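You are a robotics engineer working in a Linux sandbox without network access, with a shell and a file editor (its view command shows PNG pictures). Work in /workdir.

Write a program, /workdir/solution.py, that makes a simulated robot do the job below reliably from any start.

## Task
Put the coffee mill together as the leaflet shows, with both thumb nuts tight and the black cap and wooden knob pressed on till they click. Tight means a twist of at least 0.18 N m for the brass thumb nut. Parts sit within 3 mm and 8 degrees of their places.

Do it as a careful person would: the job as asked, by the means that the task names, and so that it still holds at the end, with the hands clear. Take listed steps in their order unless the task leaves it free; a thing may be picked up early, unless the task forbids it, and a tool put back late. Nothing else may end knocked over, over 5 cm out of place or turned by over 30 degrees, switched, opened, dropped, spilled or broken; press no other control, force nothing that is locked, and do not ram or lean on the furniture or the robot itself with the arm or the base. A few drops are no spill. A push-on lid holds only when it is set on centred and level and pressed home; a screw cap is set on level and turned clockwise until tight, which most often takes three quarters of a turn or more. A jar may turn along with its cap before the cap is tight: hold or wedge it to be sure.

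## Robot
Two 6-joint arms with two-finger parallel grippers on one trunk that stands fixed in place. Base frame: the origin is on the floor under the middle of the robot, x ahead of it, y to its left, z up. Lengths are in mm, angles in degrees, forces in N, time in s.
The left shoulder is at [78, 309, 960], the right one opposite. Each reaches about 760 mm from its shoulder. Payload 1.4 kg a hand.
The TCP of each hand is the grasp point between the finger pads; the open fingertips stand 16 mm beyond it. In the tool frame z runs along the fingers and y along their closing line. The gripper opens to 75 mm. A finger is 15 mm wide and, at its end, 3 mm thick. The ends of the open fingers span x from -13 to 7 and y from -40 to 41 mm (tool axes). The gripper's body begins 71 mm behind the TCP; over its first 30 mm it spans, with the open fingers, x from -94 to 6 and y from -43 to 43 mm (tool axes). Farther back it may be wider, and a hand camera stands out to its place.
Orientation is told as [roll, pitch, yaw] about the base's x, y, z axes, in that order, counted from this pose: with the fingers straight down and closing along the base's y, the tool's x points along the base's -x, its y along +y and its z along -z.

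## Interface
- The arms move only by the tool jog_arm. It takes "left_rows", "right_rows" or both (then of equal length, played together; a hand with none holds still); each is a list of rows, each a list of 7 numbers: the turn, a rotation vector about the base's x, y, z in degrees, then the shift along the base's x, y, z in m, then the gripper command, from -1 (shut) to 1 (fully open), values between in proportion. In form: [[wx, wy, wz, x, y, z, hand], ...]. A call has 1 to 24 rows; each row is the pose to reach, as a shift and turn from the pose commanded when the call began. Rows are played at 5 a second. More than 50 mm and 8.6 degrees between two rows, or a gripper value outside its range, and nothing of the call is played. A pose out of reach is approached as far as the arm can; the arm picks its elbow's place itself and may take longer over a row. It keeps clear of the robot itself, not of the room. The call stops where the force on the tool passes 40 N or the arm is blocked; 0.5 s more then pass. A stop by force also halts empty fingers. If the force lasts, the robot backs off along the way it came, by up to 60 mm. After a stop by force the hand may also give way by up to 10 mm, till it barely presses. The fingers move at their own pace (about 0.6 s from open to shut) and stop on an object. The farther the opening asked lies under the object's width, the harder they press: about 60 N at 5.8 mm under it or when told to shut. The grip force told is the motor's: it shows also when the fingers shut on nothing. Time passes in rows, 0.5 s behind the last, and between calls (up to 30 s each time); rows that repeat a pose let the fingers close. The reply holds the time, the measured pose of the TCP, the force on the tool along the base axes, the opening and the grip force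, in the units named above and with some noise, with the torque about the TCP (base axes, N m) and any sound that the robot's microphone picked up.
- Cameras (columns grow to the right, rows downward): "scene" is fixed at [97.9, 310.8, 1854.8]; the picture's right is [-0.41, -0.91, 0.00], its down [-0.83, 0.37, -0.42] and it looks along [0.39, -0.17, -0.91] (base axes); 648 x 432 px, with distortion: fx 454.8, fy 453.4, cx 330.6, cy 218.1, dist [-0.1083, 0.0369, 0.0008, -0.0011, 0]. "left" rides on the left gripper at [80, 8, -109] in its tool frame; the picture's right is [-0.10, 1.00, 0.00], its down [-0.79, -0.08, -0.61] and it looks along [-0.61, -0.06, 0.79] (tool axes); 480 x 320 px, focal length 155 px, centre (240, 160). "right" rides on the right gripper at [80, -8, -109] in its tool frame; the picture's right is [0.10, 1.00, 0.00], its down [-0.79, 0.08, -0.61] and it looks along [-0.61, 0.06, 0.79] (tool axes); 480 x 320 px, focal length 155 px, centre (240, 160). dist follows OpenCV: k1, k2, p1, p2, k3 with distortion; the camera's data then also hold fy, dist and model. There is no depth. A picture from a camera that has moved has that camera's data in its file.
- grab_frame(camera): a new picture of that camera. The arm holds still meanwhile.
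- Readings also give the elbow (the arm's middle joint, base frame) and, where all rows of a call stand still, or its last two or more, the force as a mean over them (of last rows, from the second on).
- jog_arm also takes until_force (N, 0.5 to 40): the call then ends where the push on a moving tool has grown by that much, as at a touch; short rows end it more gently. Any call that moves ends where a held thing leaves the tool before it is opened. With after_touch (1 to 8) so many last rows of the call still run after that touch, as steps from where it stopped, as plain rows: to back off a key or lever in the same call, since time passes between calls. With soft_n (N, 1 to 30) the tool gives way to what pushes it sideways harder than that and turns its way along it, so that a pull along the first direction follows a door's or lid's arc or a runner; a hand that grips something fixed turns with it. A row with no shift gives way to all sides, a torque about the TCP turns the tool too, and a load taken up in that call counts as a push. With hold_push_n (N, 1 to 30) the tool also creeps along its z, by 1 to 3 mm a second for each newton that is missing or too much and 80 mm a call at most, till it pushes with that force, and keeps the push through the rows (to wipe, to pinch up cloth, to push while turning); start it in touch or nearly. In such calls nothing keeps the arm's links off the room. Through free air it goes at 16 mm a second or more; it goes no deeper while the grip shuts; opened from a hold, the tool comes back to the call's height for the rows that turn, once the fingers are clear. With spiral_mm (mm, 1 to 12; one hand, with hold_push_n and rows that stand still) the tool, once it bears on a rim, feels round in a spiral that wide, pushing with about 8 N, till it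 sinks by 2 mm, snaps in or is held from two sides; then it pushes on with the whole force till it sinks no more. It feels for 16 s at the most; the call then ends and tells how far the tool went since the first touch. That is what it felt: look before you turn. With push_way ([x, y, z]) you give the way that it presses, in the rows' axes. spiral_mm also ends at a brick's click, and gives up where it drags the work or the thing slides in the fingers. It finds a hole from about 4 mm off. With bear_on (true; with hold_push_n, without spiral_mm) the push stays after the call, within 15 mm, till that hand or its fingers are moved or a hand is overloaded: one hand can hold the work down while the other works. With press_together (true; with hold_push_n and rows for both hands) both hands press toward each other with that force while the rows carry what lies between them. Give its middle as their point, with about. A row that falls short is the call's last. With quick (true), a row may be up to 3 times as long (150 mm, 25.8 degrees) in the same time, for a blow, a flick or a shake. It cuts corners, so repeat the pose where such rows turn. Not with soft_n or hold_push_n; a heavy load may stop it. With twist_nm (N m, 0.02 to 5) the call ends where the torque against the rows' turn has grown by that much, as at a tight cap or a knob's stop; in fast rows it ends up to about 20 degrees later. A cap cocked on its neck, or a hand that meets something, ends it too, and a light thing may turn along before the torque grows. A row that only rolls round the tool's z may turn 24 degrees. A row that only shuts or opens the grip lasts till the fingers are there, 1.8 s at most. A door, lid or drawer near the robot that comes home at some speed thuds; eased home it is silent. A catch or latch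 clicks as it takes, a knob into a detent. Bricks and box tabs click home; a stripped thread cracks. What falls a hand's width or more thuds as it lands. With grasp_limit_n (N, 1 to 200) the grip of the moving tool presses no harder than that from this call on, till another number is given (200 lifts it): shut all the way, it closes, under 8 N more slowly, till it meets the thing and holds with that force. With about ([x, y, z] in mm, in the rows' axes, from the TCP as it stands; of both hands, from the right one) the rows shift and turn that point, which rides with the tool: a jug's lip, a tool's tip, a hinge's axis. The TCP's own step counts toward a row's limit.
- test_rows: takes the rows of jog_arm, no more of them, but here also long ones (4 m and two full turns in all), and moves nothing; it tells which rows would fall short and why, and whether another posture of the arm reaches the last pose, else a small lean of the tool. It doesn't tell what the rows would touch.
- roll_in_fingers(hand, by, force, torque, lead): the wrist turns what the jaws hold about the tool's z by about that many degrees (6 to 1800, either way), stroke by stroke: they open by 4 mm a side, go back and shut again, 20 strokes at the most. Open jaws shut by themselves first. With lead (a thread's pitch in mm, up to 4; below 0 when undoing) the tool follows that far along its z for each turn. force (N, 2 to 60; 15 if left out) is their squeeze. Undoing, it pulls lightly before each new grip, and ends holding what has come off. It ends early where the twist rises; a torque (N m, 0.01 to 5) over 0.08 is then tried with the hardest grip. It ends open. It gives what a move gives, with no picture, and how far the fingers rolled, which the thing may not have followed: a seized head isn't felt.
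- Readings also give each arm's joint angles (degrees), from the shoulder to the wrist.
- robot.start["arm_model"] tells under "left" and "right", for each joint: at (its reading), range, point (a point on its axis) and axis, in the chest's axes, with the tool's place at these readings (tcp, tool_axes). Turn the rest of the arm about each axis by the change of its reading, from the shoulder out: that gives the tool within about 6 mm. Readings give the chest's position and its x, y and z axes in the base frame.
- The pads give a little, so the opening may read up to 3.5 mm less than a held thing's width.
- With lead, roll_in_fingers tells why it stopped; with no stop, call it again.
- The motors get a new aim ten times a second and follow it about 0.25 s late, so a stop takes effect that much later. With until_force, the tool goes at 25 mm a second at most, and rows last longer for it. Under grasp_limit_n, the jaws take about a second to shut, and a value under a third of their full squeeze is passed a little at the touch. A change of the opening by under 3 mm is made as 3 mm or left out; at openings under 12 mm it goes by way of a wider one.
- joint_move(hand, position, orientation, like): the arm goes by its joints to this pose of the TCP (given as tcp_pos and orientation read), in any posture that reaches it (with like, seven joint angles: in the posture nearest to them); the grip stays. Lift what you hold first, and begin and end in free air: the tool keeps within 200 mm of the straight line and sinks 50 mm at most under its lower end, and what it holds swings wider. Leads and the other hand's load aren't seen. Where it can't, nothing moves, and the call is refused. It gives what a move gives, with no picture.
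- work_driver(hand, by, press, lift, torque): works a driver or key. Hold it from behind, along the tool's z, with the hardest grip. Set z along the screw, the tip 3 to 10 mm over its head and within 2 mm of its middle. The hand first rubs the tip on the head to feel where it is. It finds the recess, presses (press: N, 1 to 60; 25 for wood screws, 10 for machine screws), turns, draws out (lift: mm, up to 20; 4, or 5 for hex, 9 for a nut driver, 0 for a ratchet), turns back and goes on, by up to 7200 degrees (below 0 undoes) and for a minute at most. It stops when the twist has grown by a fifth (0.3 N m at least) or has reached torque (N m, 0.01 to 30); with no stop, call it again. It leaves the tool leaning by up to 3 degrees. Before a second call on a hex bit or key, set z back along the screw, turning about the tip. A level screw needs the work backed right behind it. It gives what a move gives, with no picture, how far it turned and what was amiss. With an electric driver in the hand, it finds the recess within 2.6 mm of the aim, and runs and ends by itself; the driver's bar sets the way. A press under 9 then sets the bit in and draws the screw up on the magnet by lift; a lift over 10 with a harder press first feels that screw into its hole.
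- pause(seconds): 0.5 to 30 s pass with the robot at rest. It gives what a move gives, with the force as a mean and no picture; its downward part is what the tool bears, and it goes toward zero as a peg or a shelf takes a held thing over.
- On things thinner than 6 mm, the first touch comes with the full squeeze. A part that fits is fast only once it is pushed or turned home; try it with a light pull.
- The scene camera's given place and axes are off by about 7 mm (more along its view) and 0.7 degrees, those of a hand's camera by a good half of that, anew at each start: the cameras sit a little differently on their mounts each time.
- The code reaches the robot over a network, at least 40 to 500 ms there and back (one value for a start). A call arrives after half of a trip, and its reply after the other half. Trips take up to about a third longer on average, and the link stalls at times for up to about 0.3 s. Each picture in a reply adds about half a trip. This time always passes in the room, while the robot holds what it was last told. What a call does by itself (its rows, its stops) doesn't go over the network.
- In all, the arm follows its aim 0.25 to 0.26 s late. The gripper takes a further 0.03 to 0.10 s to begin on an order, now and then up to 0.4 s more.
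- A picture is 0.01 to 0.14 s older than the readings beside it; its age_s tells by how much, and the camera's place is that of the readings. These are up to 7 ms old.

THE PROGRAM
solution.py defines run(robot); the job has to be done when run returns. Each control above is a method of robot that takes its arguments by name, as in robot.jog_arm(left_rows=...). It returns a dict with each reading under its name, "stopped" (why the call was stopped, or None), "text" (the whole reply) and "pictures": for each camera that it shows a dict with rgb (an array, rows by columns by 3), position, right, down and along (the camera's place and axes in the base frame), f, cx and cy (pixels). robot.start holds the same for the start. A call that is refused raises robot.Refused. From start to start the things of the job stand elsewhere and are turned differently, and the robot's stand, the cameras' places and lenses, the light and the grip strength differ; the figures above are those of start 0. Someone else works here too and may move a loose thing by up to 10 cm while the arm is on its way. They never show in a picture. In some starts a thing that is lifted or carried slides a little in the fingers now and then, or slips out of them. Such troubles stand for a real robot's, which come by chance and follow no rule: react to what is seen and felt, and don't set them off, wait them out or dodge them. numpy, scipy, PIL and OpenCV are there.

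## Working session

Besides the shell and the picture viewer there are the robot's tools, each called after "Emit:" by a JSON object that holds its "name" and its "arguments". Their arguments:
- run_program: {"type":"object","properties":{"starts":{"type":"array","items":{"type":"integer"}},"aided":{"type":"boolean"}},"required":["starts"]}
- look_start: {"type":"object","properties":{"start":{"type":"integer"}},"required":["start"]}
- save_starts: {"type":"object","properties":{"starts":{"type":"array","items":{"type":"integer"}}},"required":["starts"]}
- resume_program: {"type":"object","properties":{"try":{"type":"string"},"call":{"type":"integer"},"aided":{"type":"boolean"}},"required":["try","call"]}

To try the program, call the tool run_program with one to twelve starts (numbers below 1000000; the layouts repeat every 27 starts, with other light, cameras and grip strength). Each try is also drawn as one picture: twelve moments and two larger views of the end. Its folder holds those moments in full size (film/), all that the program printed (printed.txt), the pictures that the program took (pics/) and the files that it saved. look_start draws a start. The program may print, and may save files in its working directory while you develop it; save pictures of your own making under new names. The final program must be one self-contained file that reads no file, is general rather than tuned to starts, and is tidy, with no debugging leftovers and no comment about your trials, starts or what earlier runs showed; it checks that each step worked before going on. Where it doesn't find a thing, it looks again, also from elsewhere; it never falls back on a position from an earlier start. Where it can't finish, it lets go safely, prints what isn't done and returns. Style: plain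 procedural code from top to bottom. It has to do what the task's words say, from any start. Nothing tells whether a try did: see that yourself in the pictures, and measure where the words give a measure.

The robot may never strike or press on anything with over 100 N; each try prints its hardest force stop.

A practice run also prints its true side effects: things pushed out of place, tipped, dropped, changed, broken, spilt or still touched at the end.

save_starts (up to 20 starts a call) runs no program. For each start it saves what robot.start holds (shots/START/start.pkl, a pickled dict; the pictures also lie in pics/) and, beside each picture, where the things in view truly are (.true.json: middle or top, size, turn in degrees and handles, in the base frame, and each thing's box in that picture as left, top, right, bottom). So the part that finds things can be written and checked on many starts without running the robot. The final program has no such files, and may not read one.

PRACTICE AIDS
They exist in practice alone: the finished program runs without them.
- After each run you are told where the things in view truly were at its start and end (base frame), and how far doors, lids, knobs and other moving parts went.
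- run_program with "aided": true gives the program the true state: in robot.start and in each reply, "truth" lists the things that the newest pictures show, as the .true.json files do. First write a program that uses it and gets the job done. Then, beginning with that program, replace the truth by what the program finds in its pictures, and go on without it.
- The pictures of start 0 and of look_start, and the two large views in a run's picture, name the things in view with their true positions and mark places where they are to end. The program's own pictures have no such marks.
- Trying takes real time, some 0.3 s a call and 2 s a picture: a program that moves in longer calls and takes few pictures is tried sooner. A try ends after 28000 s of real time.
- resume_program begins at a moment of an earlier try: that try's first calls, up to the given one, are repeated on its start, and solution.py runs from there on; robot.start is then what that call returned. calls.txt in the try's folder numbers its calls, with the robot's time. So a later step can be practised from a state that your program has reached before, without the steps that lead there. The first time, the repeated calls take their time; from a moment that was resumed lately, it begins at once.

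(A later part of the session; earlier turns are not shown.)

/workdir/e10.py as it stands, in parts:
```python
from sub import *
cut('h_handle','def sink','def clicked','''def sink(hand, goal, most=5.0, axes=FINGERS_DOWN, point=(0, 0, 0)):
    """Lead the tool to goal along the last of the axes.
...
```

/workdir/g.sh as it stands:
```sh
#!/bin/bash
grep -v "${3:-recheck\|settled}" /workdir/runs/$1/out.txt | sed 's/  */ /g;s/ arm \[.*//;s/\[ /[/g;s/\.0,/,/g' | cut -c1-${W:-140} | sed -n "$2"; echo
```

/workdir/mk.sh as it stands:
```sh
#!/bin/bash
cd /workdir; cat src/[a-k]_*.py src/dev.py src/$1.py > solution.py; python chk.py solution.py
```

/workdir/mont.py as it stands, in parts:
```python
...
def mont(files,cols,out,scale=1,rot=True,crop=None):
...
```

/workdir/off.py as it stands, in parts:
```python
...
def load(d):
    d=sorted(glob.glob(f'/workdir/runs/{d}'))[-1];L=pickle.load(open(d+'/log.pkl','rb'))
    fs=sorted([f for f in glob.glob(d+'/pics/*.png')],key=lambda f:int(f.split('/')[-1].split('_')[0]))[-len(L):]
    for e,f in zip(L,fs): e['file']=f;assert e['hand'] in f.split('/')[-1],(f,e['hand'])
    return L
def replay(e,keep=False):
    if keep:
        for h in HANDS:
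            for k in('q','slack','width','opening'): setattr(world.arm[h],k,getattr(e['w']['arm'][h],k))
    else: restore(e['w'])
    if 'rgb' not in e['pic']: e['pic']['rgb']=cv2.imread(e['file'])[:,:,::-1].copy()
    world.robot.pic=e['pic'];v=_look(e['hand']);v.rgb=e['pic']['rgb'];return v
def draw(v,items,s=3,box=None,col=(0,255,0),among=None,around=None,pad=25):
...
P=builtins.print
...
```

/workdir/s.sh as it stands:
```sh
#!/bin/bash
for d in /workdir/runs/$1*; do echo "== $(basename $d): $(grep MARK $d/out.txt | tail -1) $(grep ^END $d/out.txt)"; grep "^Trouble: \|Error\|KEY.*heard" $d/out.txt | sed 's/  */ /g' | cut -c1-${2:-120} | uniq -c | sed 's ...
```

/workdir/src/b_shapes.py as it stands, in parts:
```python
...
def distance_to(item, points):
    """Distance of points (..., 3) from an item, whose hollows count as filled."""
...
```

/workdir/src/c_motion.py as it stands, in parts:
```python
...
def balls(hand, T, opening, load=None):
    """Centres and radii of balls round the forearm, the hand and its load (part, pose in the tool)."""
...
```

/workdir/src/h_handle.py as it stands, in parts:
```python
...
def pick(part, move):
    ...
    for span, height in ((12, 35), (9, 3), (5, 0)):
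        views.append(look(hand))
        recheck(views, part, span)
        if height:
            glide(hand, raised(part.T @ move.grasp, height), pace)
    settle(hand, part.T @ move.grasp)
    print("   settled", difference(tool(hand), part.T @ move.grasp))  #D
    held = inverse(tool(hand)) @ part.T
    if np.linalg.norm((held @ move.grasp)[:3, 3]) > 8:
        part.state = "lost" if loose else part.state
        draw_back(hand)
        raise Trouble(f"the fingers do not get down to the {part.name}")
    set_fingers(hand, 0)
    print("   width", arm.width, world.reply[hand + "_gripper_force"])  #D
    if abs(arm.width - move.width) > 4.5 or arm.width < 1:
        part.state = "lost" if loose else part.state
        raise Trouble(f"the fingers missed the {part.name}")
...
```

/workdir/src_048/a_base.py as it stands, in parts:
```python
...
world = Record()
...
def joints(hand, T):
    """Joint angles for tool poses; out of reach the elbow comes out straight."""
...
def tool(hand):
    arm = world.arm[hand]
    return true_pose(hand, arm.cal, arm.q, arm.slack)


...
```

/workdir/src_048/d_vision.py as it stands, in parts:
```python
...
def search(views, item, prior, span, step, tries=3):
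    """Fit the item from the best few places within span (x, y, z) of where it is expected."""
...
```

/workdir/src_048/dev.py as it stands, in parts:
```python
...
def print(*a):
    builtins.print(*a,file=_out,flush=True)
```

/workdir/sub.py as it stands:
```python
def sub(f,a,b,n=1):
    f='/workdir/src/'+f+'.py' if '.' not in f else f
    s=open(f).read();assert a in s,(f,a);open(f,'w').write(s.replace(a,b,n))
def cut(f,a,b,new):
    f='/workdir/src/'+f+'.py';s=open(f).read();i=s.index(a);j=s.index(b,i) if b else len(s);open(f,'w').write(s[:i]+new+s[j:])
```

```bash
cd /workdir && python - <<'EOF'
from sub import *
sub('h_handle','''    if np.linalg.norm((held @ move.grasp)[:3, 3]) > 8:''','''    if tool(hand)[2, 3] > (part.T @ move.grasp)[2, 3] + 8:''')
EOF
./mk.sh ex3; grep -c "width 0.0" runs/04[4-9]*/out.txt | grep -v ":0"; cat > e13.py <<'EOF'
from off import *
ims=[]
for d,n in (('049_start100',822),('049_start105',1528),('049_start105',1471)):
    L=load(d);ks=[k for k,e in enumerate(L) if e['n']<n and 'pick' in e['by']][-2:]
    for k in ks:
        e=L[k];v=replay(e);h=e['hand'];it=e['items'][0]
        ce,r=balls(h,tool(h),world.arm[h].opening)
        g={n:(distance_to(t,ce)-r) for n,t in {**world.things,**world.room}.items()}
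        P(d,k,h,joints(h,tool(h)).round(),tool(h)[:3,3].round(),{n:(round(x.min()),int(x.argmin())) for n,x in g.items() if x.min()<40},len(r))
        m=draw(v,[it],2)[::-1,::-1].copy();m=cv2.resize(m,None,fx=.8,fy=.8);ims.append(m)
mont(ims,2,'v/a.png',rot=False)
EOF
python e13.py
```

```text
undefined set() unused set() lines 2313
runs/044_start40/out.txt:6
runs/048_start34/out.txt:1
runs/049_start100/out.txt:1
runs/049_start105/out.txt:2
049_start100 179 left [-58.  72.  35.  45.  -2.  -3.] [ 375. -207.  795.] {'right nut': (31, 0)} 75
049_start100 180 left [-58.  72.  41.  38.  -2.  -4.] [ 373. -207.  766.] {'right nut': (14, 2)} 75
049_start105 349 right [ 31.  86.  14.  37. -25. -25.] [661.  -6. 799.] {'crank': (37, 21), 'wall': (26, 20)} 75
049_start105 350 right [ 30.  89.  14.  34. -25. -25.] [666.  -8. 779.] {'crank': (18, 0), 'wall': (23, 20)} 75
049_start105 330 left [-30.  78.  33.  26.  19.  18.] [654.   9. 786.] {'crank': (24, 21), 'wall': (28, 20)} 75
049_start105 331 left [-30.  83.  28.  23.  19.  18.] [664.  -3. 770.] {'crank': (14, 0), 'wall': (23, 20)} 75
```

View /workdir/v/a.png

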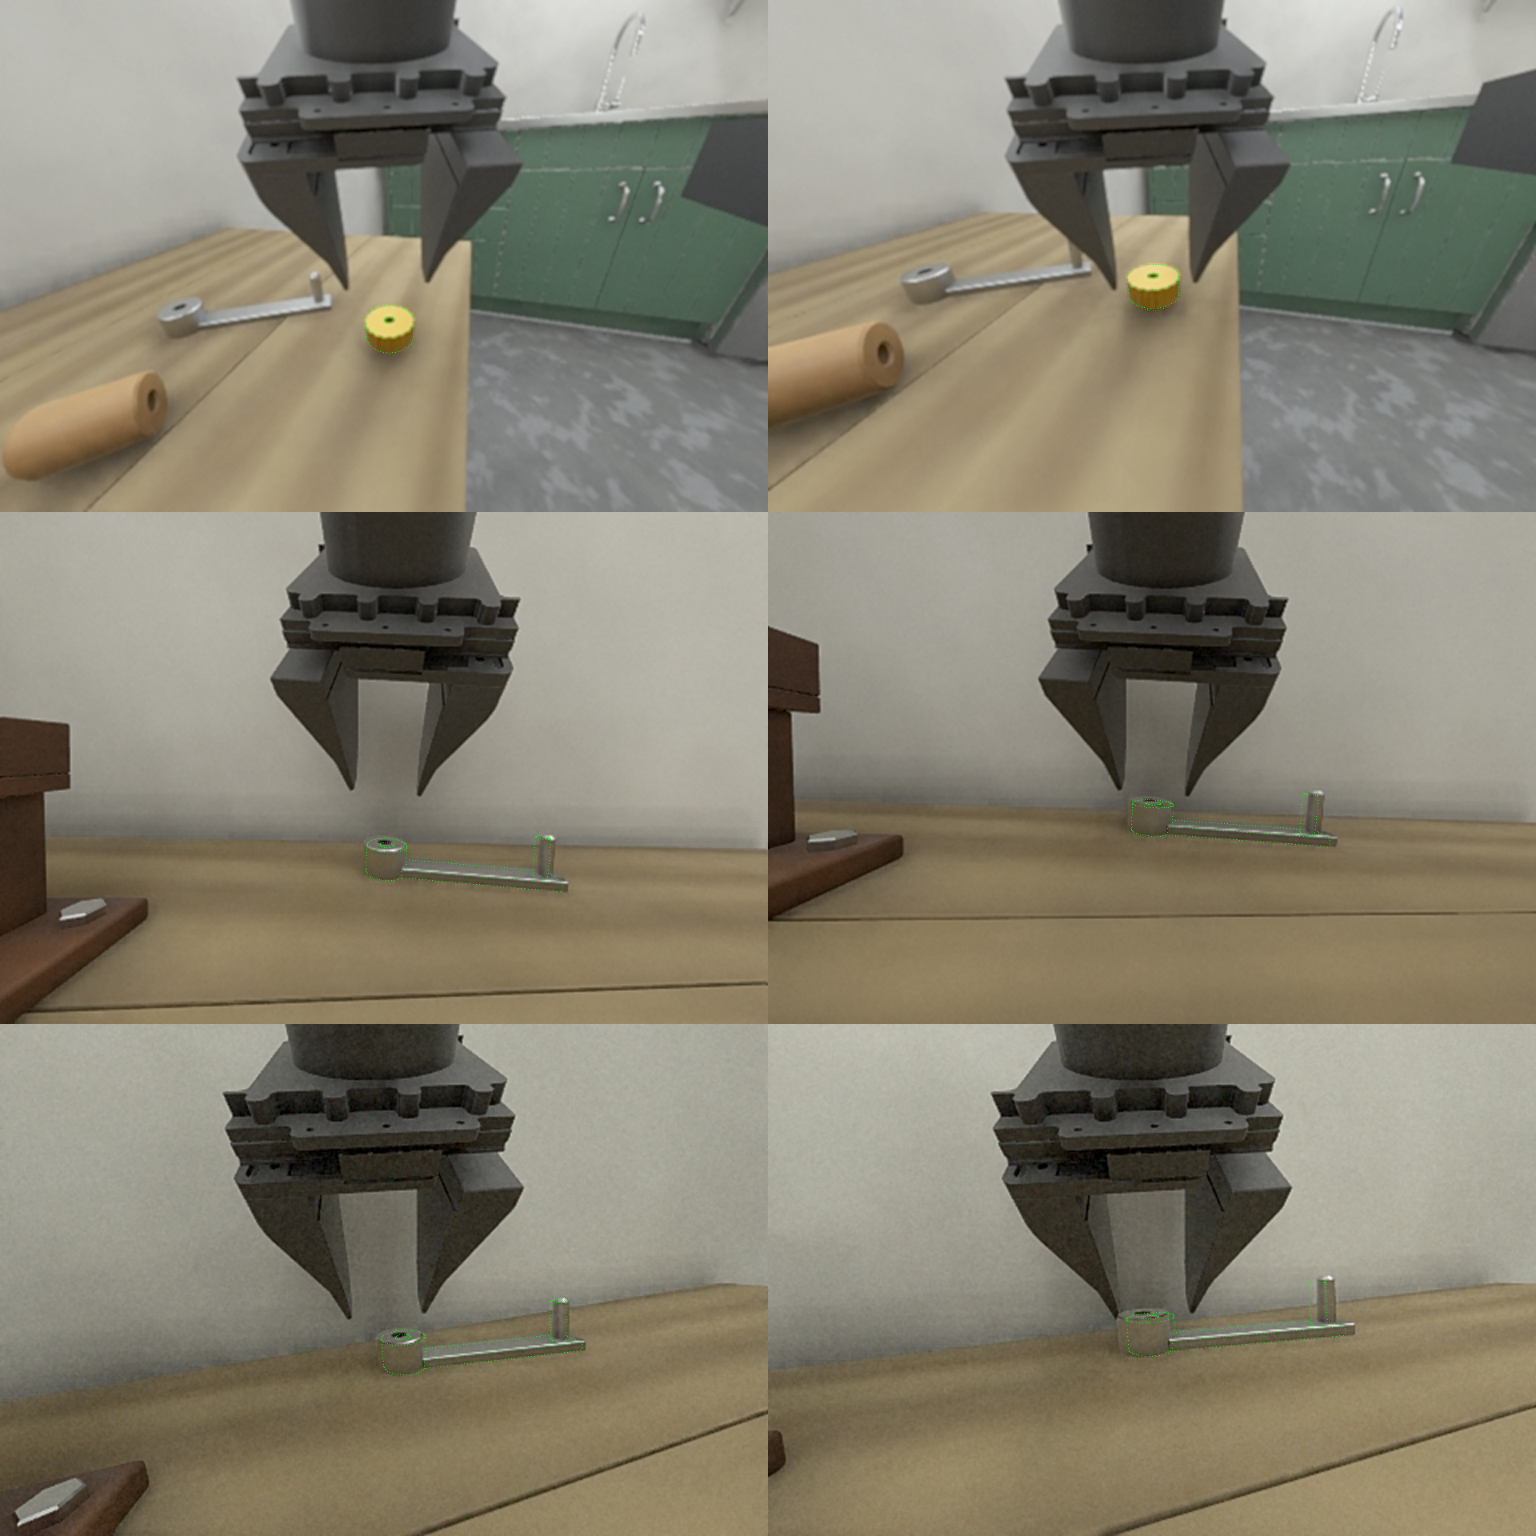

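```bash
cd /workdir && cat > e14.py <<'EOF'
import glob,re,numpy as np
R=[]
for f in sorted(glob.glob('runs/04[4689]_*/out.txt')):
    L=open(f).read().split('\n');name=None;rc=[]
    for i,l in enumerate(L):
        if l.startswith((' plan',' away')): name=l[6:];rc=[]
        if l.startswith('   recheck') and '[' in l: rc.append(np.hypot(*[float(x) for x in re.search(r'\[(.*?)\]',l)[1].split()][1:3]))
        if l.startswith('   width') and L[i+1].startswith('   in hand'):
            d=np.array([float(x) for x in re.search(r'\[(.*?)\]',L[i+1])[1].split()])
            R.append(np.hypot(d[3],d[5]))
            if R[-1]>4.5 or max(rc[1:]+[0])>5.5: print(f[5:18],re.sub(' +',' ',name)[:90],np.round(rc,1),d[[1,3,5]])
print(len(R),np.percentile(R,[50,80,90,95,99]))
EOF
python e14.py
```

```text
044_start37/o hopper left True 0.80 0.95 0.85 w 27 [ 41. 24. 136. -21. -10. -11.] [6.4 9.  4.8] [ 0.16  2.49 -4.59]
044_start37/o bush left True 0.17 0.89 0.27 w 26 [ 2. 33. 144. -52. -7. -5.] [2.1 0.6 0.4] [ 2.58 -2.38  5.84]
044_start40/o ring right CRAMPED merit 8.1 gap 8.8 room 22 slant 12 rise 0.0 w 4 [3.  2.7 3.7] [3.69 4.85 7.53]Traceback (most recent call last):
  File "/workdir/e14.py", line 11, in <module>
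    if R[-1]>4.5 or max(rc[1:]+[0])>5.5: print(f[5:18],re.sub(' +',' ',name)[:90],np.round(rc,1),d[[1,3,5]])
                                                       ~~~~~~^^^^^^^^^^^^^^^
    return _compile(pattern, flags).sub(repl, string, count)
           ~~~~~~~~~~~~~~~~~~~~~~~~~~~~^^^^^^^^^^^^^^^^^^^^^
TypeError: expected string or bytes-like object, got 'NoneType'
```

```bash
cd /workdir && sed -i 's/04\[4689\]/04[689]/' e14.py && python e14.py
```

```text
Traceback (most recent call last):
  File "/workdir/e14.py", line 11, in <module>
    if R[-1]>4.5 or max(rc[1:]+[0])>5.5: print(f[5:18],re.sub(' +',' ',name)[:90],np.round(rc,1),d[[1,3,5]])
                                                       ~~~~~~^^^^^^^^^^^^^^^
TypeError: expected string or bytes-like object, got 'NoneType'
```

```bash
cd /workdir && sed -i "s/name=None/name='?'/" e14.py && python e14.py
```

```text
046_start22/o ? [0.7 2.7 0.6] [-32.04  -3.84  -5.64]
046_start8/ou ? [1.  0.7 0.1 2.  7.4 2.8 1.6 0.5] [-0.74 -1.19  0.12]
046_start8/ou ? [1.  0.7 0.1 2.  7.4 2.8 1.6 0.5 1.4 1.8 0.8] [-3.25 -1.01 -0.07]
046_start8/ou ? [1.  0.7 0.1 2.  7.4 2.8 1.6 0.5 1.4 1.8 0.8 1.7 0.3 0.5] [-0.19 -1.4  -0.59]
048_start50/o cap right True 0.89 0.98 0.99 w 25 lean 0>0 [56. 79. 38. 15. 2. 2.] [3.5 3.1 0.2] [ 0.66 -4.4   8.73]
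048_start55/o spindle right True 0.89 1.00 0.93 w 9 lean 0>0 [61. 63. 50. 19. 4. 3.] [4.9 5.7 1. ] [-1.65 -0.03 -0.25]
048_start56/o bush left True 0.19 0.89 0.30 w 26 lean 0>0 [ 5. 31. 137. -36. -5. -4.] [2.5 0.8 3.1] [ 6.42 -1.57  4.35]
049_start105/ crank left True 0.84 0.84 0.93 w 23 lean 2>0 [-32. 78. 40. 15. 21. 18.] [8.5 6.  7.1] [ 8.97  0.64 -0.18]
049_start105/ crank left True 0.88 0.98 0.93 w 23 lean 0>0 [-45. 76. 40. 22. 0. 0.] [5.1 5.7 0.7] [-1.25 -1.1  -0.28]
049_start107/ cap right True 0.94 0.98 0.99 w 25 lean 0>0 [60. 75. 42. 21. 3. 3.] [2.  2.4 0.4] [ 0.95 -5.96  9.04]
049_start108/ spindle left True 0.92 0.94 0.98 w 9 lean 0>0 [-20. 63. 49. 20. 2. 2.] [7.8 6.5 2.1] [ 0.71  3.82 -3.52]
049_start108/ cap left True 0.86 0.93 0.99 w 25 lean 0>0 [-10. 32. 125. -12. -2. -3.] [2.1 1.  0.1] [-3.83 -6.86  8.39]
049_start111/ hopper left True 0.72 0.98 0.90 w 27 lean 0>0 [-57. 71. 44. 42. 36. 53.] [14.2 13.   0.5] [-0.   -1.36  0.85]
381 [0.82637764 1.19854078 1.51924323 1.89169236 5.52022509]
```

Emit:
{"name": "run_program", "arguments": {"starts": [112,113,114,115,116,117,118,119,120,121,122,123], "aided": true}}

```text
start 112: the program ran to its end; ended at 2878 s after 1768 calls; force stops 0; side effects: none; picture: runs/050_start112/film.png
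truly, at the start (base frame, mm): grounds drawer middle [564.0, -211.0, 761.0], turned 31.0 degrees; ring burr middle [333.0, 119.0, 749.0], turned -169.0 degrees; burr spindle middle [408.0, 637.0, 806.0], turned 98.0 degrees; bean hopper middle [424.0, 153.0, 763.0], turned 91.0 degrees; brass bush middle [535.0, 439.0, 749.0], turned -170.0 degrees; hopper lid middle [450.0, 339.0, 752.0], turned 96.0 degrees; grind dial middle [461.0, 434.0, 749.0], turned 108.0 degrees; mill crank middle [564.0, -60.0, 755.0], turned 23.0 degrees; brass thumb nut middle [409.0, -26.0, 749.0], turned 147.0 degrees; brass thumb nut middle [357.0, -300.0, 749.0], turned -70.0 degrees; black spindle cap middle [390.0, 480.0, 750.0], turned 150.0 degrees; wooden crank knob middle [399.0, -202.0, 754.0], turned -75.0 degrees
truly, at the end (base frame, mm): grounds drawer middle [521.0, 129.0, 771.0], turned -92.0 degrees; bean hopper middle [536.0, 129.0, 841.0], turned 88.0 degrees; hopper lid middle [535.0, 129.0, 870.0], turned 65.0 degrees; grind dial middle [536.0, 129.0, 891.0], turned 34.0 degrees; mill crank middle [535.0, 82.0, 914.0], turned -91.0 degrees; brass thumb nut middle [539.0, 203.0, 832.0], turned 131.0 degrees; brass thumb nut middle [535.0, 55.0, 832.0], turned -49.0 degrees; black spindle cap middle [536.0, 129.0, 930.0], turned 96.0 degrees; wooden crank knob middle [534.0, 33.0, 924.0], turned -144.0 degrees; leaflet middle [629.0, 470.0, 888.0], turned -90.0 degrees

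start 113: the program ran to its end; ended at 4520 s after 2270 calls; force stops 0; side effects: none; picture: runs/050_start113/film.png
truly, at the start (base frame, mm): grounds drawer middle [374.0, -367.0, 761.0], turned -11.0 degrees; ring burr middle [449.0, 333.0, 749.0], turned -132.0 degrees; burr spindle middle [345.0, -13.0, 806.0], turned 133.0 degrees; bean hopper middle [500.0, -252.0, 763.0], turned -86.0 degrees; brass bush middle [603.0, 22.0, 749.0], turned 170.0 degrees; hopper lid middle [354.0, 142.0, 752.0], turned -82.0 degrees; grind dial middle [455.0, 219.0, 749.0], turned 84.0 degrees; mill crank middle [595.0, -155.0, 755.0], turned -93.0 degrees; brass thumb nut middle [415.0, -168.0, 749.0], turned 96.0 degrees; brass thumb nut middle [338.0, -96.0, 749.0], turned 124.0 degrees; black spindle cap middle [371.0, 445.0, 750.0], turned 97.0 degrees; wooden crank knob middle [297.0, -216.0, 754.0], turned 86.0 degrees
truly, at the end (base frame, mm): grounds drawer middle [493.0, 11.0, 771.0], turned -92.0 degrees; bean hopper middle [509.0, 11.0, 841.0], turned -93.0 degrees; hopper lid middle [509.0, 11.0, 870.0], turned -101.0 degrees; grind dial middle [509.0, 11.0, 891.0], turned 30.0 degrees; mill crank middle [507.0, -37.0, 913.0], turned -91.0 degrees; brass thumb nut middle [506.0, -63.0, 832.0], turned 108.0 degrees; brass thumb nut middle [514.0, 85.0, 832.0], turned 119.0 degrees; black spindle cap middle [509.0, 10.0, 930.0], turned 43.0 degrees; wooden crank knob middle [506.0, -86.0, 923.0], turned -163.0 degrees; leaflet middle [598.0, 359.0, 888.0], turned -96.0 degrees

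start 114: the program ran to its end; ended at 2480 s after 1711 calls; force stops 0; side effects: none; picture: runs/050_start114/film.png
truly, at the start (base frame, mm): grounds drawer middle [620.0, -215.0, 761.0], turned 9.0 degrees; ring burr middle [434.0, -50.0, 749.0], turned 147.0 degrees; burr spindle middle [652.0, 47.0, 806.0], turned 87.0 degrees; bean hopper middle [556.0, -430.0, 763.0], turned -86.0 degrees; brass bush middle [525.0, 296.0, 749.0], turned 21.0 degrees; hopper lid middle [406.0, 384.0, 752.0], turned -116.0 degrees; grind dial middle [515.0, 468.0, 749.0], turned 172.0 degrees; mill crank middle [493.0, -218.0, 755.0], turned 135.0 degrees; brass thumb nut middle [376.0, -194.0, 749.0], turned -29.0 degrees; brass thumb nut middle [462.0, -438.0, 749.0], turned -151.0 degrees; black spindle cap middle [466.0, 169.0, 750.0], turned 163.0 degrees; wooden crank knob middle [366.0, -337.0, 754.0], turned -110.0 degrees; leaflet middle [631.0, 383.0, 888.0], turned -91.0 degrees
truly, at the end (base frame, mm): grounds drawer middle [525.0, 27.0, 771.0], turned -94.0 degrees; bean hopper middle [541.0, 26.0, 841.0], turned -94.0 degrees; hopper lid middle [540.0, 26.0, 870.0], turned -167.0 degrees; grind dial middle [541.0, 26.0, 891.0], turned 142.0 degrees; mill crank middle [536.0, -22.0, 913.0], turned -96.0 degrees; brass thumb nut middle [537.0, -47.0, 832.0], turned -88.0 degrees; black spindle cap middle [541.0, 25.0, 931.0], turned 154.0 degrees; wooden crank knob middle [531.0, -71.0, 923.0], turned -155.0 degrees; leaflet middle [631.0, 383.0, 888.0], turned -91.0 degrees

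start 115: the program ran to its end; ended at 2465 s after 1620 calls; force stops 0; side effects: none; picture: runs/050_start115/film.png
truly, at the start (base frame, mm): grounds drawer middle [447.0, -289.0, 761.0], turned 7.0 degrees; ring burr middle [352.0, 529.0, 749.0], turned 115.0 degrees; burr spindle middle [434.0, 341.0, 806.0], turned -14.0 degrees; bean hopper middle [563.0, -21.0, 763.0], turned 163.0 degrees; brass bush middle [425.0, 287.0, 749.0], turned -153.0 degrees; hopper lid middle [495.0, 425.0, 752.0], turned 75.0 degrees; grind dial middle [477.0, 102.0, 749.0], turned -133.0 degrees; mill crank middle [582.0, -172.0, 755.0], turned 22.0 degrees; brass thumb nut middle [569.0, -255.0, 749.0], turned -135.0 degrees; brass thumb nut middle [433.0, -135.0, 749.0], turned -72.0 degrees; black spindle cap middle [438.0, 575.0, 750.0], turned -32.0 degrees; wooden crank knob middle [414.0, -29.0, 754.0], turned -141.0 degrees; leaflet middle [652.0, 527.0, 888.0], turned -93.0 degrees
truly, at the end (base frame, mm): grounds drawer middle [554.0, 173.0, 771.0], turned -90.0 degrees; bean hopper middle [570.0, 173.0, 841.0], turned 90.0 degrees; hopper lid middle [570.0, 173.0, 870.0], turned 49.0 degrees; grind dial middle [569.0, 172.0, 891.0], turned -146.0 degrees; mill crank middle [570.0, 125.0, 913.0], turned -88.0 degrees; brass thumb nut middle [570.0, 99.0, 832.0], turned -106.0 degrees; brass thumb nut middle [570.0, 247.0, 832.0], turned -65.0 degrees; black spindle cap middle [569.0, 172.0, 931.0], turned -82.0 degrees; wooden crank knob middle [571.0, 76.0, 923.0], turned -139.0 degrees; leaflet middle [652.0, 527.0, 888.0], turned -93.0 degrees

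start 116: the program ran to its end; ended at 2415 s after 1405 calls; force stops 0; side effects: none; picture: runs/050_start116/film.png
truly, at the start (base frame, mm): grounds drawer middle [618.0, -213.0, 761.0], turned 97.0 degrees; ring burr middle [527.0, 169.0, 749.0], turned -17.0 degrees; burr spindle middle [543.0, 248.0, 806.0], turned 87.0 degrees; bean hopper middle [486.0, -338.0, 763.0], turned -178.0 degrees; brass bush middle [500.0, 469.0, 749.0], turned 60.0 degrees; hopper lid middle [420.0, 219.0, 752.0], turned 44.0 degrees; grind dial middle [452.0, 392.0, 749.0], turned -1.0 degrees; mill crank middle [560.0, -465.0, 755.0], turned -3.0 degrees; brass thumb nut middle [493.0, -141.0, 749.0], turned -137.0 degrees; brass thumb nut middle [475.0, -197.0, 749.0], turned -128.0 degrees; black spindle cap middle [527.0, 390.0, 750.0], turned -180.0 degrees; wooden crank knob middle [430.0, -96.0, 754.0], turned -35.0 degrees; leaflet middle [694.0, 367.0, 888.0], turned -97.0 degrees
truly, at the end (base frame, mm): grounds drawer middle [589.0, 18.0, 771.0], turned -95.0 degrees; burr spindle middle [601.0, 15.0, 867.0], turned 57.0 degrees; bean hopper middle [582.0, 10.0, 859.0], turned -100.0 degrees; brass bush middle [500.0, 469.0, 749.0], turned 60.0 degrees; hopper lid middle [420.0, 219.0, 752.0], turned 44.0 degrees; grind dial middle [452.0, 392.0, 749.0], turned -1.0 degrees; mill crank middle [560.0, -465.0, 755.0], turned -3.0 degrees; brass thumb nut middle [493.0, -141.0, 749.0], turned -137.0 degrees; brass thumb nut middle [475.0, -197.0, 749.0], turned -128.0 degrees; black spindle cap middle [527.0, 390.0, 750.0], turned -180.0 degrees; wooden crank knob middle [430.0, -96.0, 754.0], turned -35.0 degrees; leaflet middle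 [694.0, 367.0, 888.0], turned -97.0 degrees

start 117: the program ran to its end; ended at 2591 s after 1719 calls; force stops 0; side effects: none; picture: runs/050_start117/film.png
truly, at the start (base frame, mm): grounds drawer middle [422.0, -403.0, 761.0], turned -163.0 degrees; ring burr middle [406.0, 117.0, 749.0], turned -140.0 degrees; burr spindle middle [667.0, 86.0, 806.0], turned -170.0 degrees; bean hopper middle [541.0, -229.0, 763.0], turned -96.0 degrees; brass bush middle [342.0, 342.0, 749.0], turned -71.0 degrees; hopper lid middle [446.0, 316.0, 752.0], turned -92.0 degrees; grind dial middle [479.0, 440.0, 749.0], turned 79.0 degrees; mill crank middle [411.0, -36.0, 755.0], turned -152.0 degrees; brass thumb nut middle [656.0, 28.0, 749.0], turned 35.0 degrees; brass thumb nut middle [422.0, -113.0, 749.0], turned -160.0 degrees; black spindle cap middle [388.0, 486.0, 750.0], turned 42.0 degrees; wooden crank knob middle [663.0, -421.0, 754.0], turned -12.0 degrees; leaflet middle [629.0, 384.0, 888.0], turned -87.0 degrees; red tape gun middle [260.0, 792.0, 769.0], turned 13.0 degrees
truly, at the end (base frame, mm): grounds drawer middle [537.0, 35.0, 771.0], turned -89.0 degrees; bean hopper middle [552.0, 35.0, 841.0], turned -87.0 degrees; hopper lid middle [552.0, 35.0, 870.0], turned -128.0 degrees; grind dial middle [553.0, 35.0, 891.0], turned 36.0 degrees; mill crank middle [555.0, -12.0, 913.0], turned -87.0 degrees; brass thumb nut middle [550.0, 109.0, 832.0], turned -89.0 degrees; brass thumb nut middle [557.0, -38.0, 832.0], turned -144.0 degrees; black spindle cap middle [553.0, 35.0, 930.0], turned -18.0 degrees; wooden crank knob middle [557.0, -61.0, 923.0], turned -88.0 degrees; leaflet middle [629.0, 384.0, 888.0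], turned -87.0 degrees

start 118: the program ran to its end; ended at 2515 s after 1598 calls; force stops 0; side effects: none; picture: runs/050_start118/film.png
truly, at the start (base frame, mm): grounds drawer middle [547.0, -147.0, 761.0], turned 68.0 degrees; ring burr middle [469.0, 206.0, 749.0], turned -77.0 degrees; burr spindle middle [314.0, 370.0, 806.0], turned 140.0 degrees; bean hopper middle [343.0, 97.0, 763.0], turned -93.0 degrees; brass bush middle [474.0, 288.0, 749.0], turned -104.0 degrees; hopper lid middle [397.0, 466.0, 752.0], turned -177.0 degrees; grind dial middle [331.0, 275.0, 749.0], turned -169.0 degrees; mill crank middle [388.0, -277.0, 755.0], turned 0.0 degrees; brass thumb nut middle [367.0, -68.0, 749.0], turned -93.0 degrees; brass thumb nut middle [594.0, -411.0, 749.0], turned 31.0 degrees; black spindle cap middle [414.0, 313.0, 750.0], turned -134.0 degrees; wooden crank knob middle [363.0, -410.0, 754.0], turned -60.0 degrees
truly, at the end (base frame, mm): grounds drawer middle [487.0, 25.0, 771.0], turned -90.0 degrees; bean hopper middle [502.0, 25.0, 841.0], turned -90.0 degrees; hopper lid middle [501.0, 26.0, 870.0], turned 134.0 degrees; grind dial middle [502.0, 26.0, 891.0], turned 149.0 degrees; mill crank middle [501.0, -22.0, 913.0], turned -91.0 degrees; brass thumb nut middle [503.0, 100.0, 832.0], turned -111.0 degrees; brass thumb nut middle [503.0, -48.0, 832.0], turned 64.0 degrees; black spindle cap middle [501.0, 25.0, 930.0], turned -165.0 degrees; wooden crank knob middle [500.0, -71.0, 923.0], turned 140.0 degrees; leaflet middle [575.0, 385.0, 888.0], turned -89.0 degrees

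start 119: the program ran to its end; ended at 2419 s after 1703 calls; force stops 0; side effects: none; picture: runs/050_start119/film.png
truly, at the start (base frame, mm): grounds drawer middle [511.0, -353.0, 761.0], turned -105.0 degrees; ring burr middle [467.0, 448.0, 749.0], turned -16.0 degrees; burr spindle middle [465.0, 520.0, 806.0], turned 29.0 degrees; bean hopper middle [464.0, -80.0, 763.0], turned 179.0 degrees; brass bush middle [456.0, 363.0, 749.0], turned 61.0 degrees; hopper lid middle [410.0, 226.0, 752.0], turned -59.0 degrees; grind dial middle [395.0, 506.0, 749.0], turned 174.0 degrees; mill crank middle [600.0, -204.0, 755.0], turned -1.0 degrees; brass thumb nut middle [437.0, -215.0, 749.0], turned -178.0 degrees; brass thumb nut middle [378.0, 105.0, 749.0], turned 66.0 degrees; black spindle cap middle [385.0, 423.0, 750.0], turned -132.0 degrees; wooden crank knob middle [504.0, -227.0, 754.0], turned -78.0 degrees; leaflet middle [617.0, 429.0, 888.0], turned -94.0 degrees
truly, at the end (base frame, mm): grounds drawer middle [527.0, 90.0, 771.0], turned -92.0 degrees; bean hopper middle [542.0, 90.0, 841.0], turned 88.0 degrees; hopper lid middle [542.0, 90.0, 870.0], turned -63.0 degrees; grind dial middle [542.0, 90.0, 891.0], turned 147.0 degrees; mill crank middle [540.0, 43.0, 913.0], turned -93.0 degrees; brass thumb nut middle [541.0, 16.0, 832.0], turned -149.0 degrees; brass thumb nut middle [545.0, 164.0, 832.0], turned 56.0 degrees; black spindle cap middle [542.0, 90.0, 930.0], turned -180.0 degrees; wooden crank knob middle [538.0, -6.0, 923.0], turned -154.0 degrees; leaflet middle [617.0, 429.0, 888.0], turned -94.0 degrees

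start 120: the program ran to its end; ended at 2375 s after 1527 calls; force stops 0; side effects: none; picture: runs/050_start120/film.png
truly, at the start (base frame, mm): grounds drawer middle [529.0, -423.0, 761.0], turned -60.0 degrees; ring burr middle [375.0, -98.0, 749.0], turned 45.0 degrees; burr spindle middle [381.0, 250.0, 806.0], turned 18.0 degrees; bean hopper middle [515.0, -245.0, 763.0], turned 168.0 degrees; brass bush middle [326.0, -4.0, 749.0], turned 9.0 degrees; hopper lid middle [386.0, 134.0, 752.0], turned -109.0 degrees; grind dial middle [414.0, 352.0, 749.0], turned 61.0 degrees; mill crank middle [350.0, -259.0, 755.0], turned -96.0 degrees; brass thumb nut middle [347.0, -473.0, 749.0], turned 3.0 degrees; brass thumb nut middle [424.0, -352.0, 749.0], turned -25.0 degrees; black spindle cap middle [304.0, 375.0, 750.0], turned 151.0 degrees; wooden crank knob middle [286.0, -91.0, 754.0], turned 134.0 degrees; leaflet middle [596.0, 333.0, 888.0], turned -91.0 degrees; red tape gun middle [254.0, 764.0, 769.0], turned 9.0 degrees
truly, at the end (base frame, mm): grounds drawer middle [481.0, -10.0, 771.0], turned -90.0 degrees; bean hopper middle [499.0, -10.0, 841.0], turned -91.0 degrees; hopper lid middle [499.0, -10.0, 870.0], turned -137.0 degrees; grind dial middle [499.0, -10.0, 891.0], turned -32.0 degrees; mill crank middle [498.0, -58.0, 913.0], turned -91.0 degrees; brass thumb nut middle [497.0, -84.0, 832.0], turned 79.0 degrees; brass thumb nut middle [500.0, 64.0, 832.0], turned -50.0 degrees; black spindle cap middle [498.0, -11.0, 930.0], turned 149.0 degrees; wooden crank knob middle [497.0, -107.0, 923.0], turned 150.0 degrees; leaflet middle [596.0, 333.0, 888.0], turned -91.0 degrees; red tape gun middle [254.0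, 764.0, 769.0], turned 9.0 degrees

start 121: the program ran to its end; ended at 3712 s after 2011 calls; force stops 0; side effects: none; picture: runs/050_start121/film.png
truly, at the start (base frame, mm): grounds drawer middle [474.0, -340.0, 761.0], turned 93.0 degrees; ring burr middle [617.0, 51.0, 749.0], turned -39.0 degrees; burr spindle middle [456.0, 306.0, 806.0], turned -135.0 degrees; bean hopper middle [493.0, -132.0, 763.0], turned -18.0 degrees; brass bush middle [610.0, 141.0, 749.0], turned 177.0 degrees; hopper lid middle [392.0, 486.0, 752.0], turned 104.0 degrees; grind dial middle [302.0, 400.0, 749.0], turned 64.0 degrees; mill crank middle [340.0, 89.0, 755.0], turned -71.0 degrees; brass thumb nut middle [582.0, -306.0, 749.0], turned -102.0 degrees; brass thumb nut middle [563.0, -249.0, 749.0], turned 83.0 degrees; black spindle cap middle [305.0, 496.0, 750.0], turned 63.0 degrees; wooden crank knob middle [320.0, -72.0, 754.0], turned 168.0 degrees; leaflet middle [554.0, 464.0, 888.0], turned -84.0 degrees
truly, at the end (base frame, mm): grounds drawer middle [484.0, 109.0, 771.0], turned -84.0 degrees; bean hopper middle [499.0, 111.0, 841.0], turned -84.0 degrees; hopper lid middle [499.0, 111.0, 870.0], turned 51.0 degrees; grind dial middle [499.0, 111.0, 891.0], turned 36.0 degrees; mill crank middle [504.0, 64.0, 913.0], turned -84.0 degrees; brass thumb nut middle [508.0, 38.0, 832.0], turned -61.0 degrees; brass thumb nut middle [492.0, 185.0, 832.0], turned 114.0 degrees; black spindle cap middle [499.0, 111.0, 930.0], turned 13.0 degrees; wooden crank knob middle [510.0, 15.0, 923.0], turned -142.0 degrees; leaflet middle [554.0, 464.0, 888.0], turned -84.0 degrees

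start 122: the program ran to its end; ended at 2532 s after 1768 calls; force stops 0; side effects: none; picture: runs/050_start122/film.png
truly, at the start (base frame, mm): grounds drawer middle [432.0, -253.0, 761.0], turned -107.0 degrees; ring burr middle [458.0, 346.0, 749.0], turned -125.0 degrees; burr spindle middle [450.0, 449.0, 806.0], turned -18.0 degrees; bean hopper middle [335.0, 138.0, 763.0], turned -99.0 degrees; brass bush middle [457.0, 267.0, 749.0], turned 169.0 degrees; hopper lid middle [296.0, 305.0, 752.0], turned 75.0 degrees; grind dial middle [348.0, 618.0, 749.0], turned -101.0 degrees; mill crank middle [427.0, -132.0, 755.0], turned -165.0 degrees; brass thumb nut middle [546.0, -125.0, 749.0], turned 30.0 degrees; brass thumb nut middle [410.0, -15.0, 749.0], turned -39.0 degrees; black spindle cap middle [440.0, 515.0, 750.0], turned 54.0 degrees; wooden crank knob middle [564.0, -33.0, 754.0], turned 44.0 degrees; leaflet middle [582.0, 472.0, 888.0], turned -91.0 degrees
truly, at the end (base frame, mm): grounds drawer middle [486.0, 110.0, 771.0], turned -92.0 degrees; bean hopper middle [501.0, 111.0, 841.0], turned -92.0 degrees; hopper lid middle [501.0, 111.0, 870.0], turned 50.0 degrees; grind dial middle [501.0, 110.0, 891.0], turned -153.0 degrees; mill crank middle [498.0, 63.0, 913.0], turned -94.0 degrees; brass thumb nut middle [499.0, 36.0, 832.0], turned 45.0 degrees; brass thumb nut middle [504.0, 184.0, 832.0], turned -73.0 degrees; black spindle cap middle [501.0, 109.0, 930.0], turned -2.0 degrees; wooden crank knob middle [495.0, 13.0, 923.0], turned 146.0 degrees; leaflet middle [582.0, 472.0, 888.0], turned -91.0 degrees

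start 123: the program ran to its end; ended at 2464 s after 1656 calls; force stops 0; side effects: none; picture: runs/050_start123/film.png
truly, at the start (base frame, mm): grounds drawer middle [518.0, -258.0, 761.0], turned 76.0 degrees; ring burr middle [359.0, 257.0, 749.0], turned 153.0 degrees; burr spindle middle [442.0, 411.0, 806.0], turned 140.0 degrees; bean hopper middle [565.0, -69.0, 763.0], turned -16.0 degrees; brass bush middle [365.0, 588.0, 749.0], turned -126.0 degrees; hopper lid middle [334.0, 487.0, 752.0], turned -151.0 degrees; grind dial middle [434.0, 615.0, 749.0], turned 95.0 degrees; mill crank middle [363.0, 100.0, 755.0], turned 104.0 degrees; brass thumb nut middle [448.0, 40.0, 749.0], turned -91.0 degrees; brass thumb nut middle [375.0, -200.0, 749.0], turned -126.0 degrees; black spindle cap middle [356.0, 387.0, 750.0], turned -179.0 degrees; wooden crank knob middle [395.0, -110.0, 754.0], turned 152.0 degrees
truly, at the end (base frame, mm): grounds drawer middle [486.0, 208.0, 771.0], turned -84.0 degrees; bean hopper middle [502.0, 210.0, 841.0], turned -85.0 degrees; hopper lid middle [501.0, 210.0, 870.0], turned 154.0 degrees; grind dial middle [501.0, 210.0, 891.0], turned 35.0 degrees; mill crank middle [506.0, 163.0, 913.0], turned -84.0 degrees; brass thumb nut middle [495.0, 283.0, 832.0], turned -118.0 degrees; brass thumb nut middle [509.0, 136.0, 832.0], turned -133.0 degrees; black spindle cap middle [501.0, 209.0, 930.0], turned 153.0 degrees; wooden crank knob middle [510.0, 113.0, 923.0], turned -135.0 degrees; leaflet middle [559.0, 562.0, 888.0], turned -84.0 degrees
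```

```bash
cd /workdir && ./s.sh 050 100 | grep -v "heard snap"; grep -c "heard snap" runs/050*/out.txt | cut -d: -f2 | xargs; W=175 ./g.sh 050_start116 '/MARK ring/,$p' 'recheck\|settled\|sink\|watch' | head -150
```

```text
== 050_start112: MARK knob 1767 END 2328 105
 1 Trouble: the drawer is no longer where it was
 1 Trouble: the right arm was stopped: stopped in row 8 (right hand): the held thing left the tool; the
 1 Trouble: the right arm was stopped: stopped in row 5 (right hand): the held thing left the tool; the
== 050_start113: MARK knob 2269 END 3585 171
 1  KEY 593 heard thud
 1 Trouble: the right arm was stopped: stopped in row 7 (right hand): the held thing left the tool; the
 1 Trouble: the crank does not go down
 1 Trouble: the knob is no longer where it was
== 050_start114: MARK knob 1709 END 2060 97
 1 Trouble: the drawer is no longer where it was
 1 Trouble: the crank sticks
== 050_start115: MARK knob 1618 END 1888 84
== 050_start116: MARK spindl 1013 END 1605 123
 2 Trouble: the drawer does not go in
 1 Trouble: the ring does not go on
 1 Trouble: the hopper sticks
 1 Trouble: the hopper is not seen at its place
 1 Trouble: not found: hopper
 1 Trouble: the hopper is not seen at its place
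 1 Trouble: not found: hopper
 1 Trouble: the hopper is not seen at its place
 1 Trouble: not found: hopper
 1 Trouble: the hopper is not seen at its place
 1 Trouble: not found: hopper
 1 Trouble: the hopper is not seen at its place
== 050_start117: MARK knob 1718 END 2176 113
== 050_start118: MARK knob 1597 END 2111 93
 1  KEY 316 heard thud
 1 Trouble: the right arm was stopped: stopped in row 8 (right hand): the held thing left the tool; the
== 050_start119: MARK knob 1702 END 1975 86
== 050_start120: MARK knob 1526 END 2008 86
== 050_start121: MARK knob 2009 END 2855 156
 1 Trouble: the fingers missed the bush
 1 Trouble: the right arm was stopped: stopped in row 1 (right hand): the held thing left the tool; the
 1 Trouble: the cap is no longer where it was
== 050_start122: MARK knob 1767 END 2172 97
 1 Trouble: the hopper is no longer where it was
 1 Trouble: the right arm was stopped: stopped in row 6 (right hand): the held thing left the tool; the
 1 Trouble: the knob is not home yet
== 050_start123: MARK knob 1654 END 2049 85
2 2 2 2 0 2 2 2 2 2 2 2
MARK ring 961
 plan spindle left True 0.9 0.99 0.97 w 9 lean 0>0 [-8. 27. 110. 1. 1. 1.]
 width 7.3 53.7
 in hand 0.41 0.41 98 [-0.52 0.16 0.41 -0.85 -0.53 -0.49]
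 in hand 0.47 0.47 171 [-0.36 0.94 0.27 0.2 0.31 -0.98]
 lower 980 [0.97 0.44 -0. -4.26 -6.93 15.58] 1.29
 in hand 0.55 0.55 169 [-0.06 0.6 -0.02 0.47 0.08 -0.1 ]
 lower 983 [0.23 0.2 0. 1.58 0.64 14.46] 1.37
 in hand 0.52 0.52 175 [-0.17 -0.23 -0.23 -0.12 -0.03 -0.44]
 lower 986 [-0.22 -0.46 0. 2.09 0.19 2.95] 1.29
 aim 986 [-0.08 -0.09 -0. -0.88 -0.84 -4.45] 3.2
 in hand 0.55 0.55 179 [-0.09 -0.1 -0.22 -0.01 -0.04 0.06]
 aim 992 [0.45 -0.33 0. 0.04 0.55 -0.31] 1.3
 in hand 0.56 0.56 178 [-0.14 0.03 -0.12 -0.03 -0.02 0.22]
 aim 995 [0.29 -0.32 0. -0.12 0.24 -0.31] 0.5
 in hand 0.54 0.54 143 [0.02 0.06 0.01 -0.35 0.03 -0.78]
 enter 1000 [-0.17 0.02 0. 0.29 0.4 -7.21] [([604, 18, 873.0], 67, 1, 67.0)]
 lower 1000 [-0.17 0.02 0. 0.29 0.4 6.29] 1.29
 in hand 0.52 0.52 146 [-0.05 0.03 0.03 0.15 0.01 0.03]
 lower 1003 [-0.11 -0.01 -0. 0.06 0.44 1.72] 1.31
 in hand 0.51 0.51 144 [-0.04 -0.09 -0.01 -0.16 0.05 -0.16]
 seated 1008 [-0.14 -0.02 0. -0. 0.4 0.48] [([604, 18, 866.0], 67, 1, 60.0)]
 INSPECT spindle 0.55 157 1.3 [0.05 0.3 0.7 ] [([605, 17, 866.0], 67, 0, 60.0)]
MARK spindl 1013
 plan hopper right True 0.73 0.98 0.74 w 27 lean 0>0 [-0. 27. 135. -26. -21. -20.]
 width 26.5 54.0
 in hand 0.59 0.59 305 [0.33 -0.08 -0.03 -0.72 -0.52 -0.12]
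 in hand 0.41 0.41 509 [0.04 -0.08 0.21 0.04 -0.17 -0.96]
 lower 1041 [-0.21 1.21 0.05 -3.55 2.12 4.82] 2.38
 aim 1041 [0.49 -1.76 -0.05 3.48 -2.16 -6.32] 1.4
 in hand 0.50 0.50 511 [0.1 -1.47 0.08 -0.31 -0.02 -0.46]
 aim 1044 [-0.47 -1.23 0.07 8.53 5.69 5.28] 2.8
 in hand 0.48 0.48 522 [0.07 0.03 -0.07 -0.26 -0. 1.2 ]
 aim 1047 [-0.06 -0.4 -0.24 2.68 -1.74 1.31] 0.9
 in hand 0.45 0.45 523 [0.06 0.1 -0.07 -0.3 0.12 1.39]
 enter 1050 [-0.62 1.33 0.25 -7.27 -0.17 -8.74] [([594, 2, 946.0], -97, 2, 181.0)]
 in hand 0.44 0.44 529 [0.07 0.07 -0.04 -0.17 0.03 1.02]
 aim 1053 [0.96 -2.21 -0.21 7.37 0. 14.32] 3.2
 in hand 0.46 0.46 522 [0.2 -0.18 -0.11 -0.28 -0.1 0.95]
 aim 1056 [-0.17 0.64 0.27 -1.33 1.51 -6.05] 1.3
 in hand 0.39 0.39 524 [-0.03 -0.23 0.03 0.17 -0.16 -1.82]
 aim 1059 [0.31 -1.13 0.21 5.71 0.98 6.08] 1.9
 in hand 0.47 0.47 524 [-0.29 0.18 0.15 0.06 0.22 0.07]
 aim 1062 [0.3 -1.34 -0.21 5.21 1.28 2.41] 1.7
 in hand 0.41 0.41 520 [0.26 0.3 -0.1 0.15 -0.02 0.88]
 aim 1065 [0.79 -1.34 -0.09 6.15 1.2 4.34] 2.0
 in hand 0.37 0.37 530 [0.08 -0.07 -0.01 -0.04 -0.14 -0.16]
 aim 1068 [0.51 0.3 0.39 -5.48 -0.07 1.6 ] 1.8
 in hand 0.47 0.47 526 [-0.12 -0.38 0.08 -0.39 0.07 0.33]
 aim 1071 [0.03 -1.37 -0.37 8.38 0.46 7.2 ] 2.8
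 in hand 0.43 0.43 524 [0.05 -0.01 -0.12 -0.01 0.04 0.42]
 in hand 0.45 0.45 531 [0.01 -0.21 0.06 -0.5 0.08 1.34]
 enter 1077 [-0.16 1.77 0.34 -5.17 1.17 -10.08] [([594, 0, 945.0], -96, 2, 181.0)]
 lower 1077 [-0.16 1.77 0.34 -5.17 1.17 70.42] 2.27
 in hand 0.34 0.41 536 [0.04 -0.29 -0.08 0.68 0.01 -1.91]
 lower 1080 [0.08 0.6 -0.31 -5.5 -2.51 59.1 ] 2.23
 in hand 0.39 0.39 545 [-0.09 -0.37 0.2 -0.08 -0.14 -1.57]
 lower 1083 [-0.37 0.71 0.01 1.29 -4.4 50.02] 2.23
 in hand 0.42 0.42 541 [-0.03 0.15 0.13 0.26 -0.06 -1.11]
 lower 1086 [0.44 -0.46 -0.62 2.29 -2.66 50.88] 2.20
 in hand 0.43 0.43 539 [-0.08 -0.39 -0.03 0.27 0.01 -1.07]
 lower 1091 [-0.66 -2.02 -0.83 6.66 -8.75 49.89] 2.20
 in hand 0.32 0.38 582 [1.47 -4.93 -0.12 -1.91 -0.4 1.73]
 lower 1097 [4.95 -0.63 -0.21 -13.94 8.72 40.95] 2.20
 in hand 0.28 0.35 566 [-0.43 1.04 0.53 -0.7 0.25 2.41]
 lower 1100 [1.85 0.04 0.53 -0.3 8.16 45.9 ] 2.18
 in hand 0.37 0.37 569 [0.08 -0.32 0.07 -0.22 0.1 0.71]
 lower 1104 [0.22 -2.1 -0.7 7.77 1.31 43.44] 2.18
 in hand 0.36 0.36 564 [0.01 0.1 -0.03 -0.1 0.08 0.63]
 lower 1107 [0.69 -0.56 0.53 0.71 2.76 42.99] 2.16
 in hand 0.38 0.38 570 [0.13 -0.84 0.27 -0.44 -0.03 0.52]
Trouble: the hopper sticks
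 TROUBLE at 1113 ['install', 'set_on', 'lower'] [[([600, 5, 917.0], -96, 3, 148.0)]]
Trouble: the hopper is not seen at its place
 TROUBLE at 1118 ['install', 'is_home', 'inspect'] [[([582, 10, 859.0], -100, 29, 76.0)]]
Trouble: not found: hopper
 TROUBLE at 1188 ['find_lost', 'look_for_parts'] [[([582, 10, 859.0], -100, 29, 76.0)]]
Trouble: the hopper is not seen at its place
 TROUBLE at 1190 ['install', 'is_home', 'inspect'] [[([582, 10, 859.0], -100, 29, 76.0)]]
Trouble: not found: hopper
 TROUBLE at 1258 ['find_lost', 'look_for_parts'] [[([582, 10, 859.0], -100, 29, 76.0)]]
Trouble: the hopper is not seen at its place
 TROUBLE at 1260 ['install', 'is_home', 'inspect'] [[([582, 10, 859.0], -100, 29, 76.0)]]
Trouble: not found: hopper
 TROUBLE at 1332 ['find_lost', 'look_for_parts'] [[([582, 10, 859.0], -100, 29, 76.0)]]
Trouble: the hopper is not seen at its place
 TROUBLE at 1334 ['install', 'is_home', 'inspect'] [[([582, 10, 859.0], -100, 29, 76.0)]]
Trouble: not found: hopper
 TROUBLE at 1403 ['find_lost', 'look_for_parts'] [[([582, 10, 859.0], -100, 29, 76.0)]]
Trouble: the hopper is not seen at its place
 TROUBLE at 1405 ['install', 'is_home', 'inspect'] [[([582, 10, 859.0], -100, 29, 76.0)]]
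(most recent call last):
 File "solution.py", line 2309, in run
 assemble()
 ~~~~~~~~^^
 File "solution.py", line 2242, in assemble
 persist(install, name)
 ~~~~~~~^^^^^^^^^^^^^^^
 File "solution.py", line 2225, in persist
 return action(*arguments)
 File "solution.py", line 2204, in install
 elif not is_home(part, seat):
 ~~~~~~~^^^^^^^^^^^^
 File "solution.py", line 2216, in is_home
 return inspect(part, seat) and (clicked() or part.kind not in ("cap", "knob"))
 ~~~~~~~^^^^^^^^^^^^
 File "solution.py", line 2062, in inspect
 raise Trouble(f"the {part.name} is not seen at its place")
<run_path>.Trouble: the hopper is not seen at its place

END 1605 123
```

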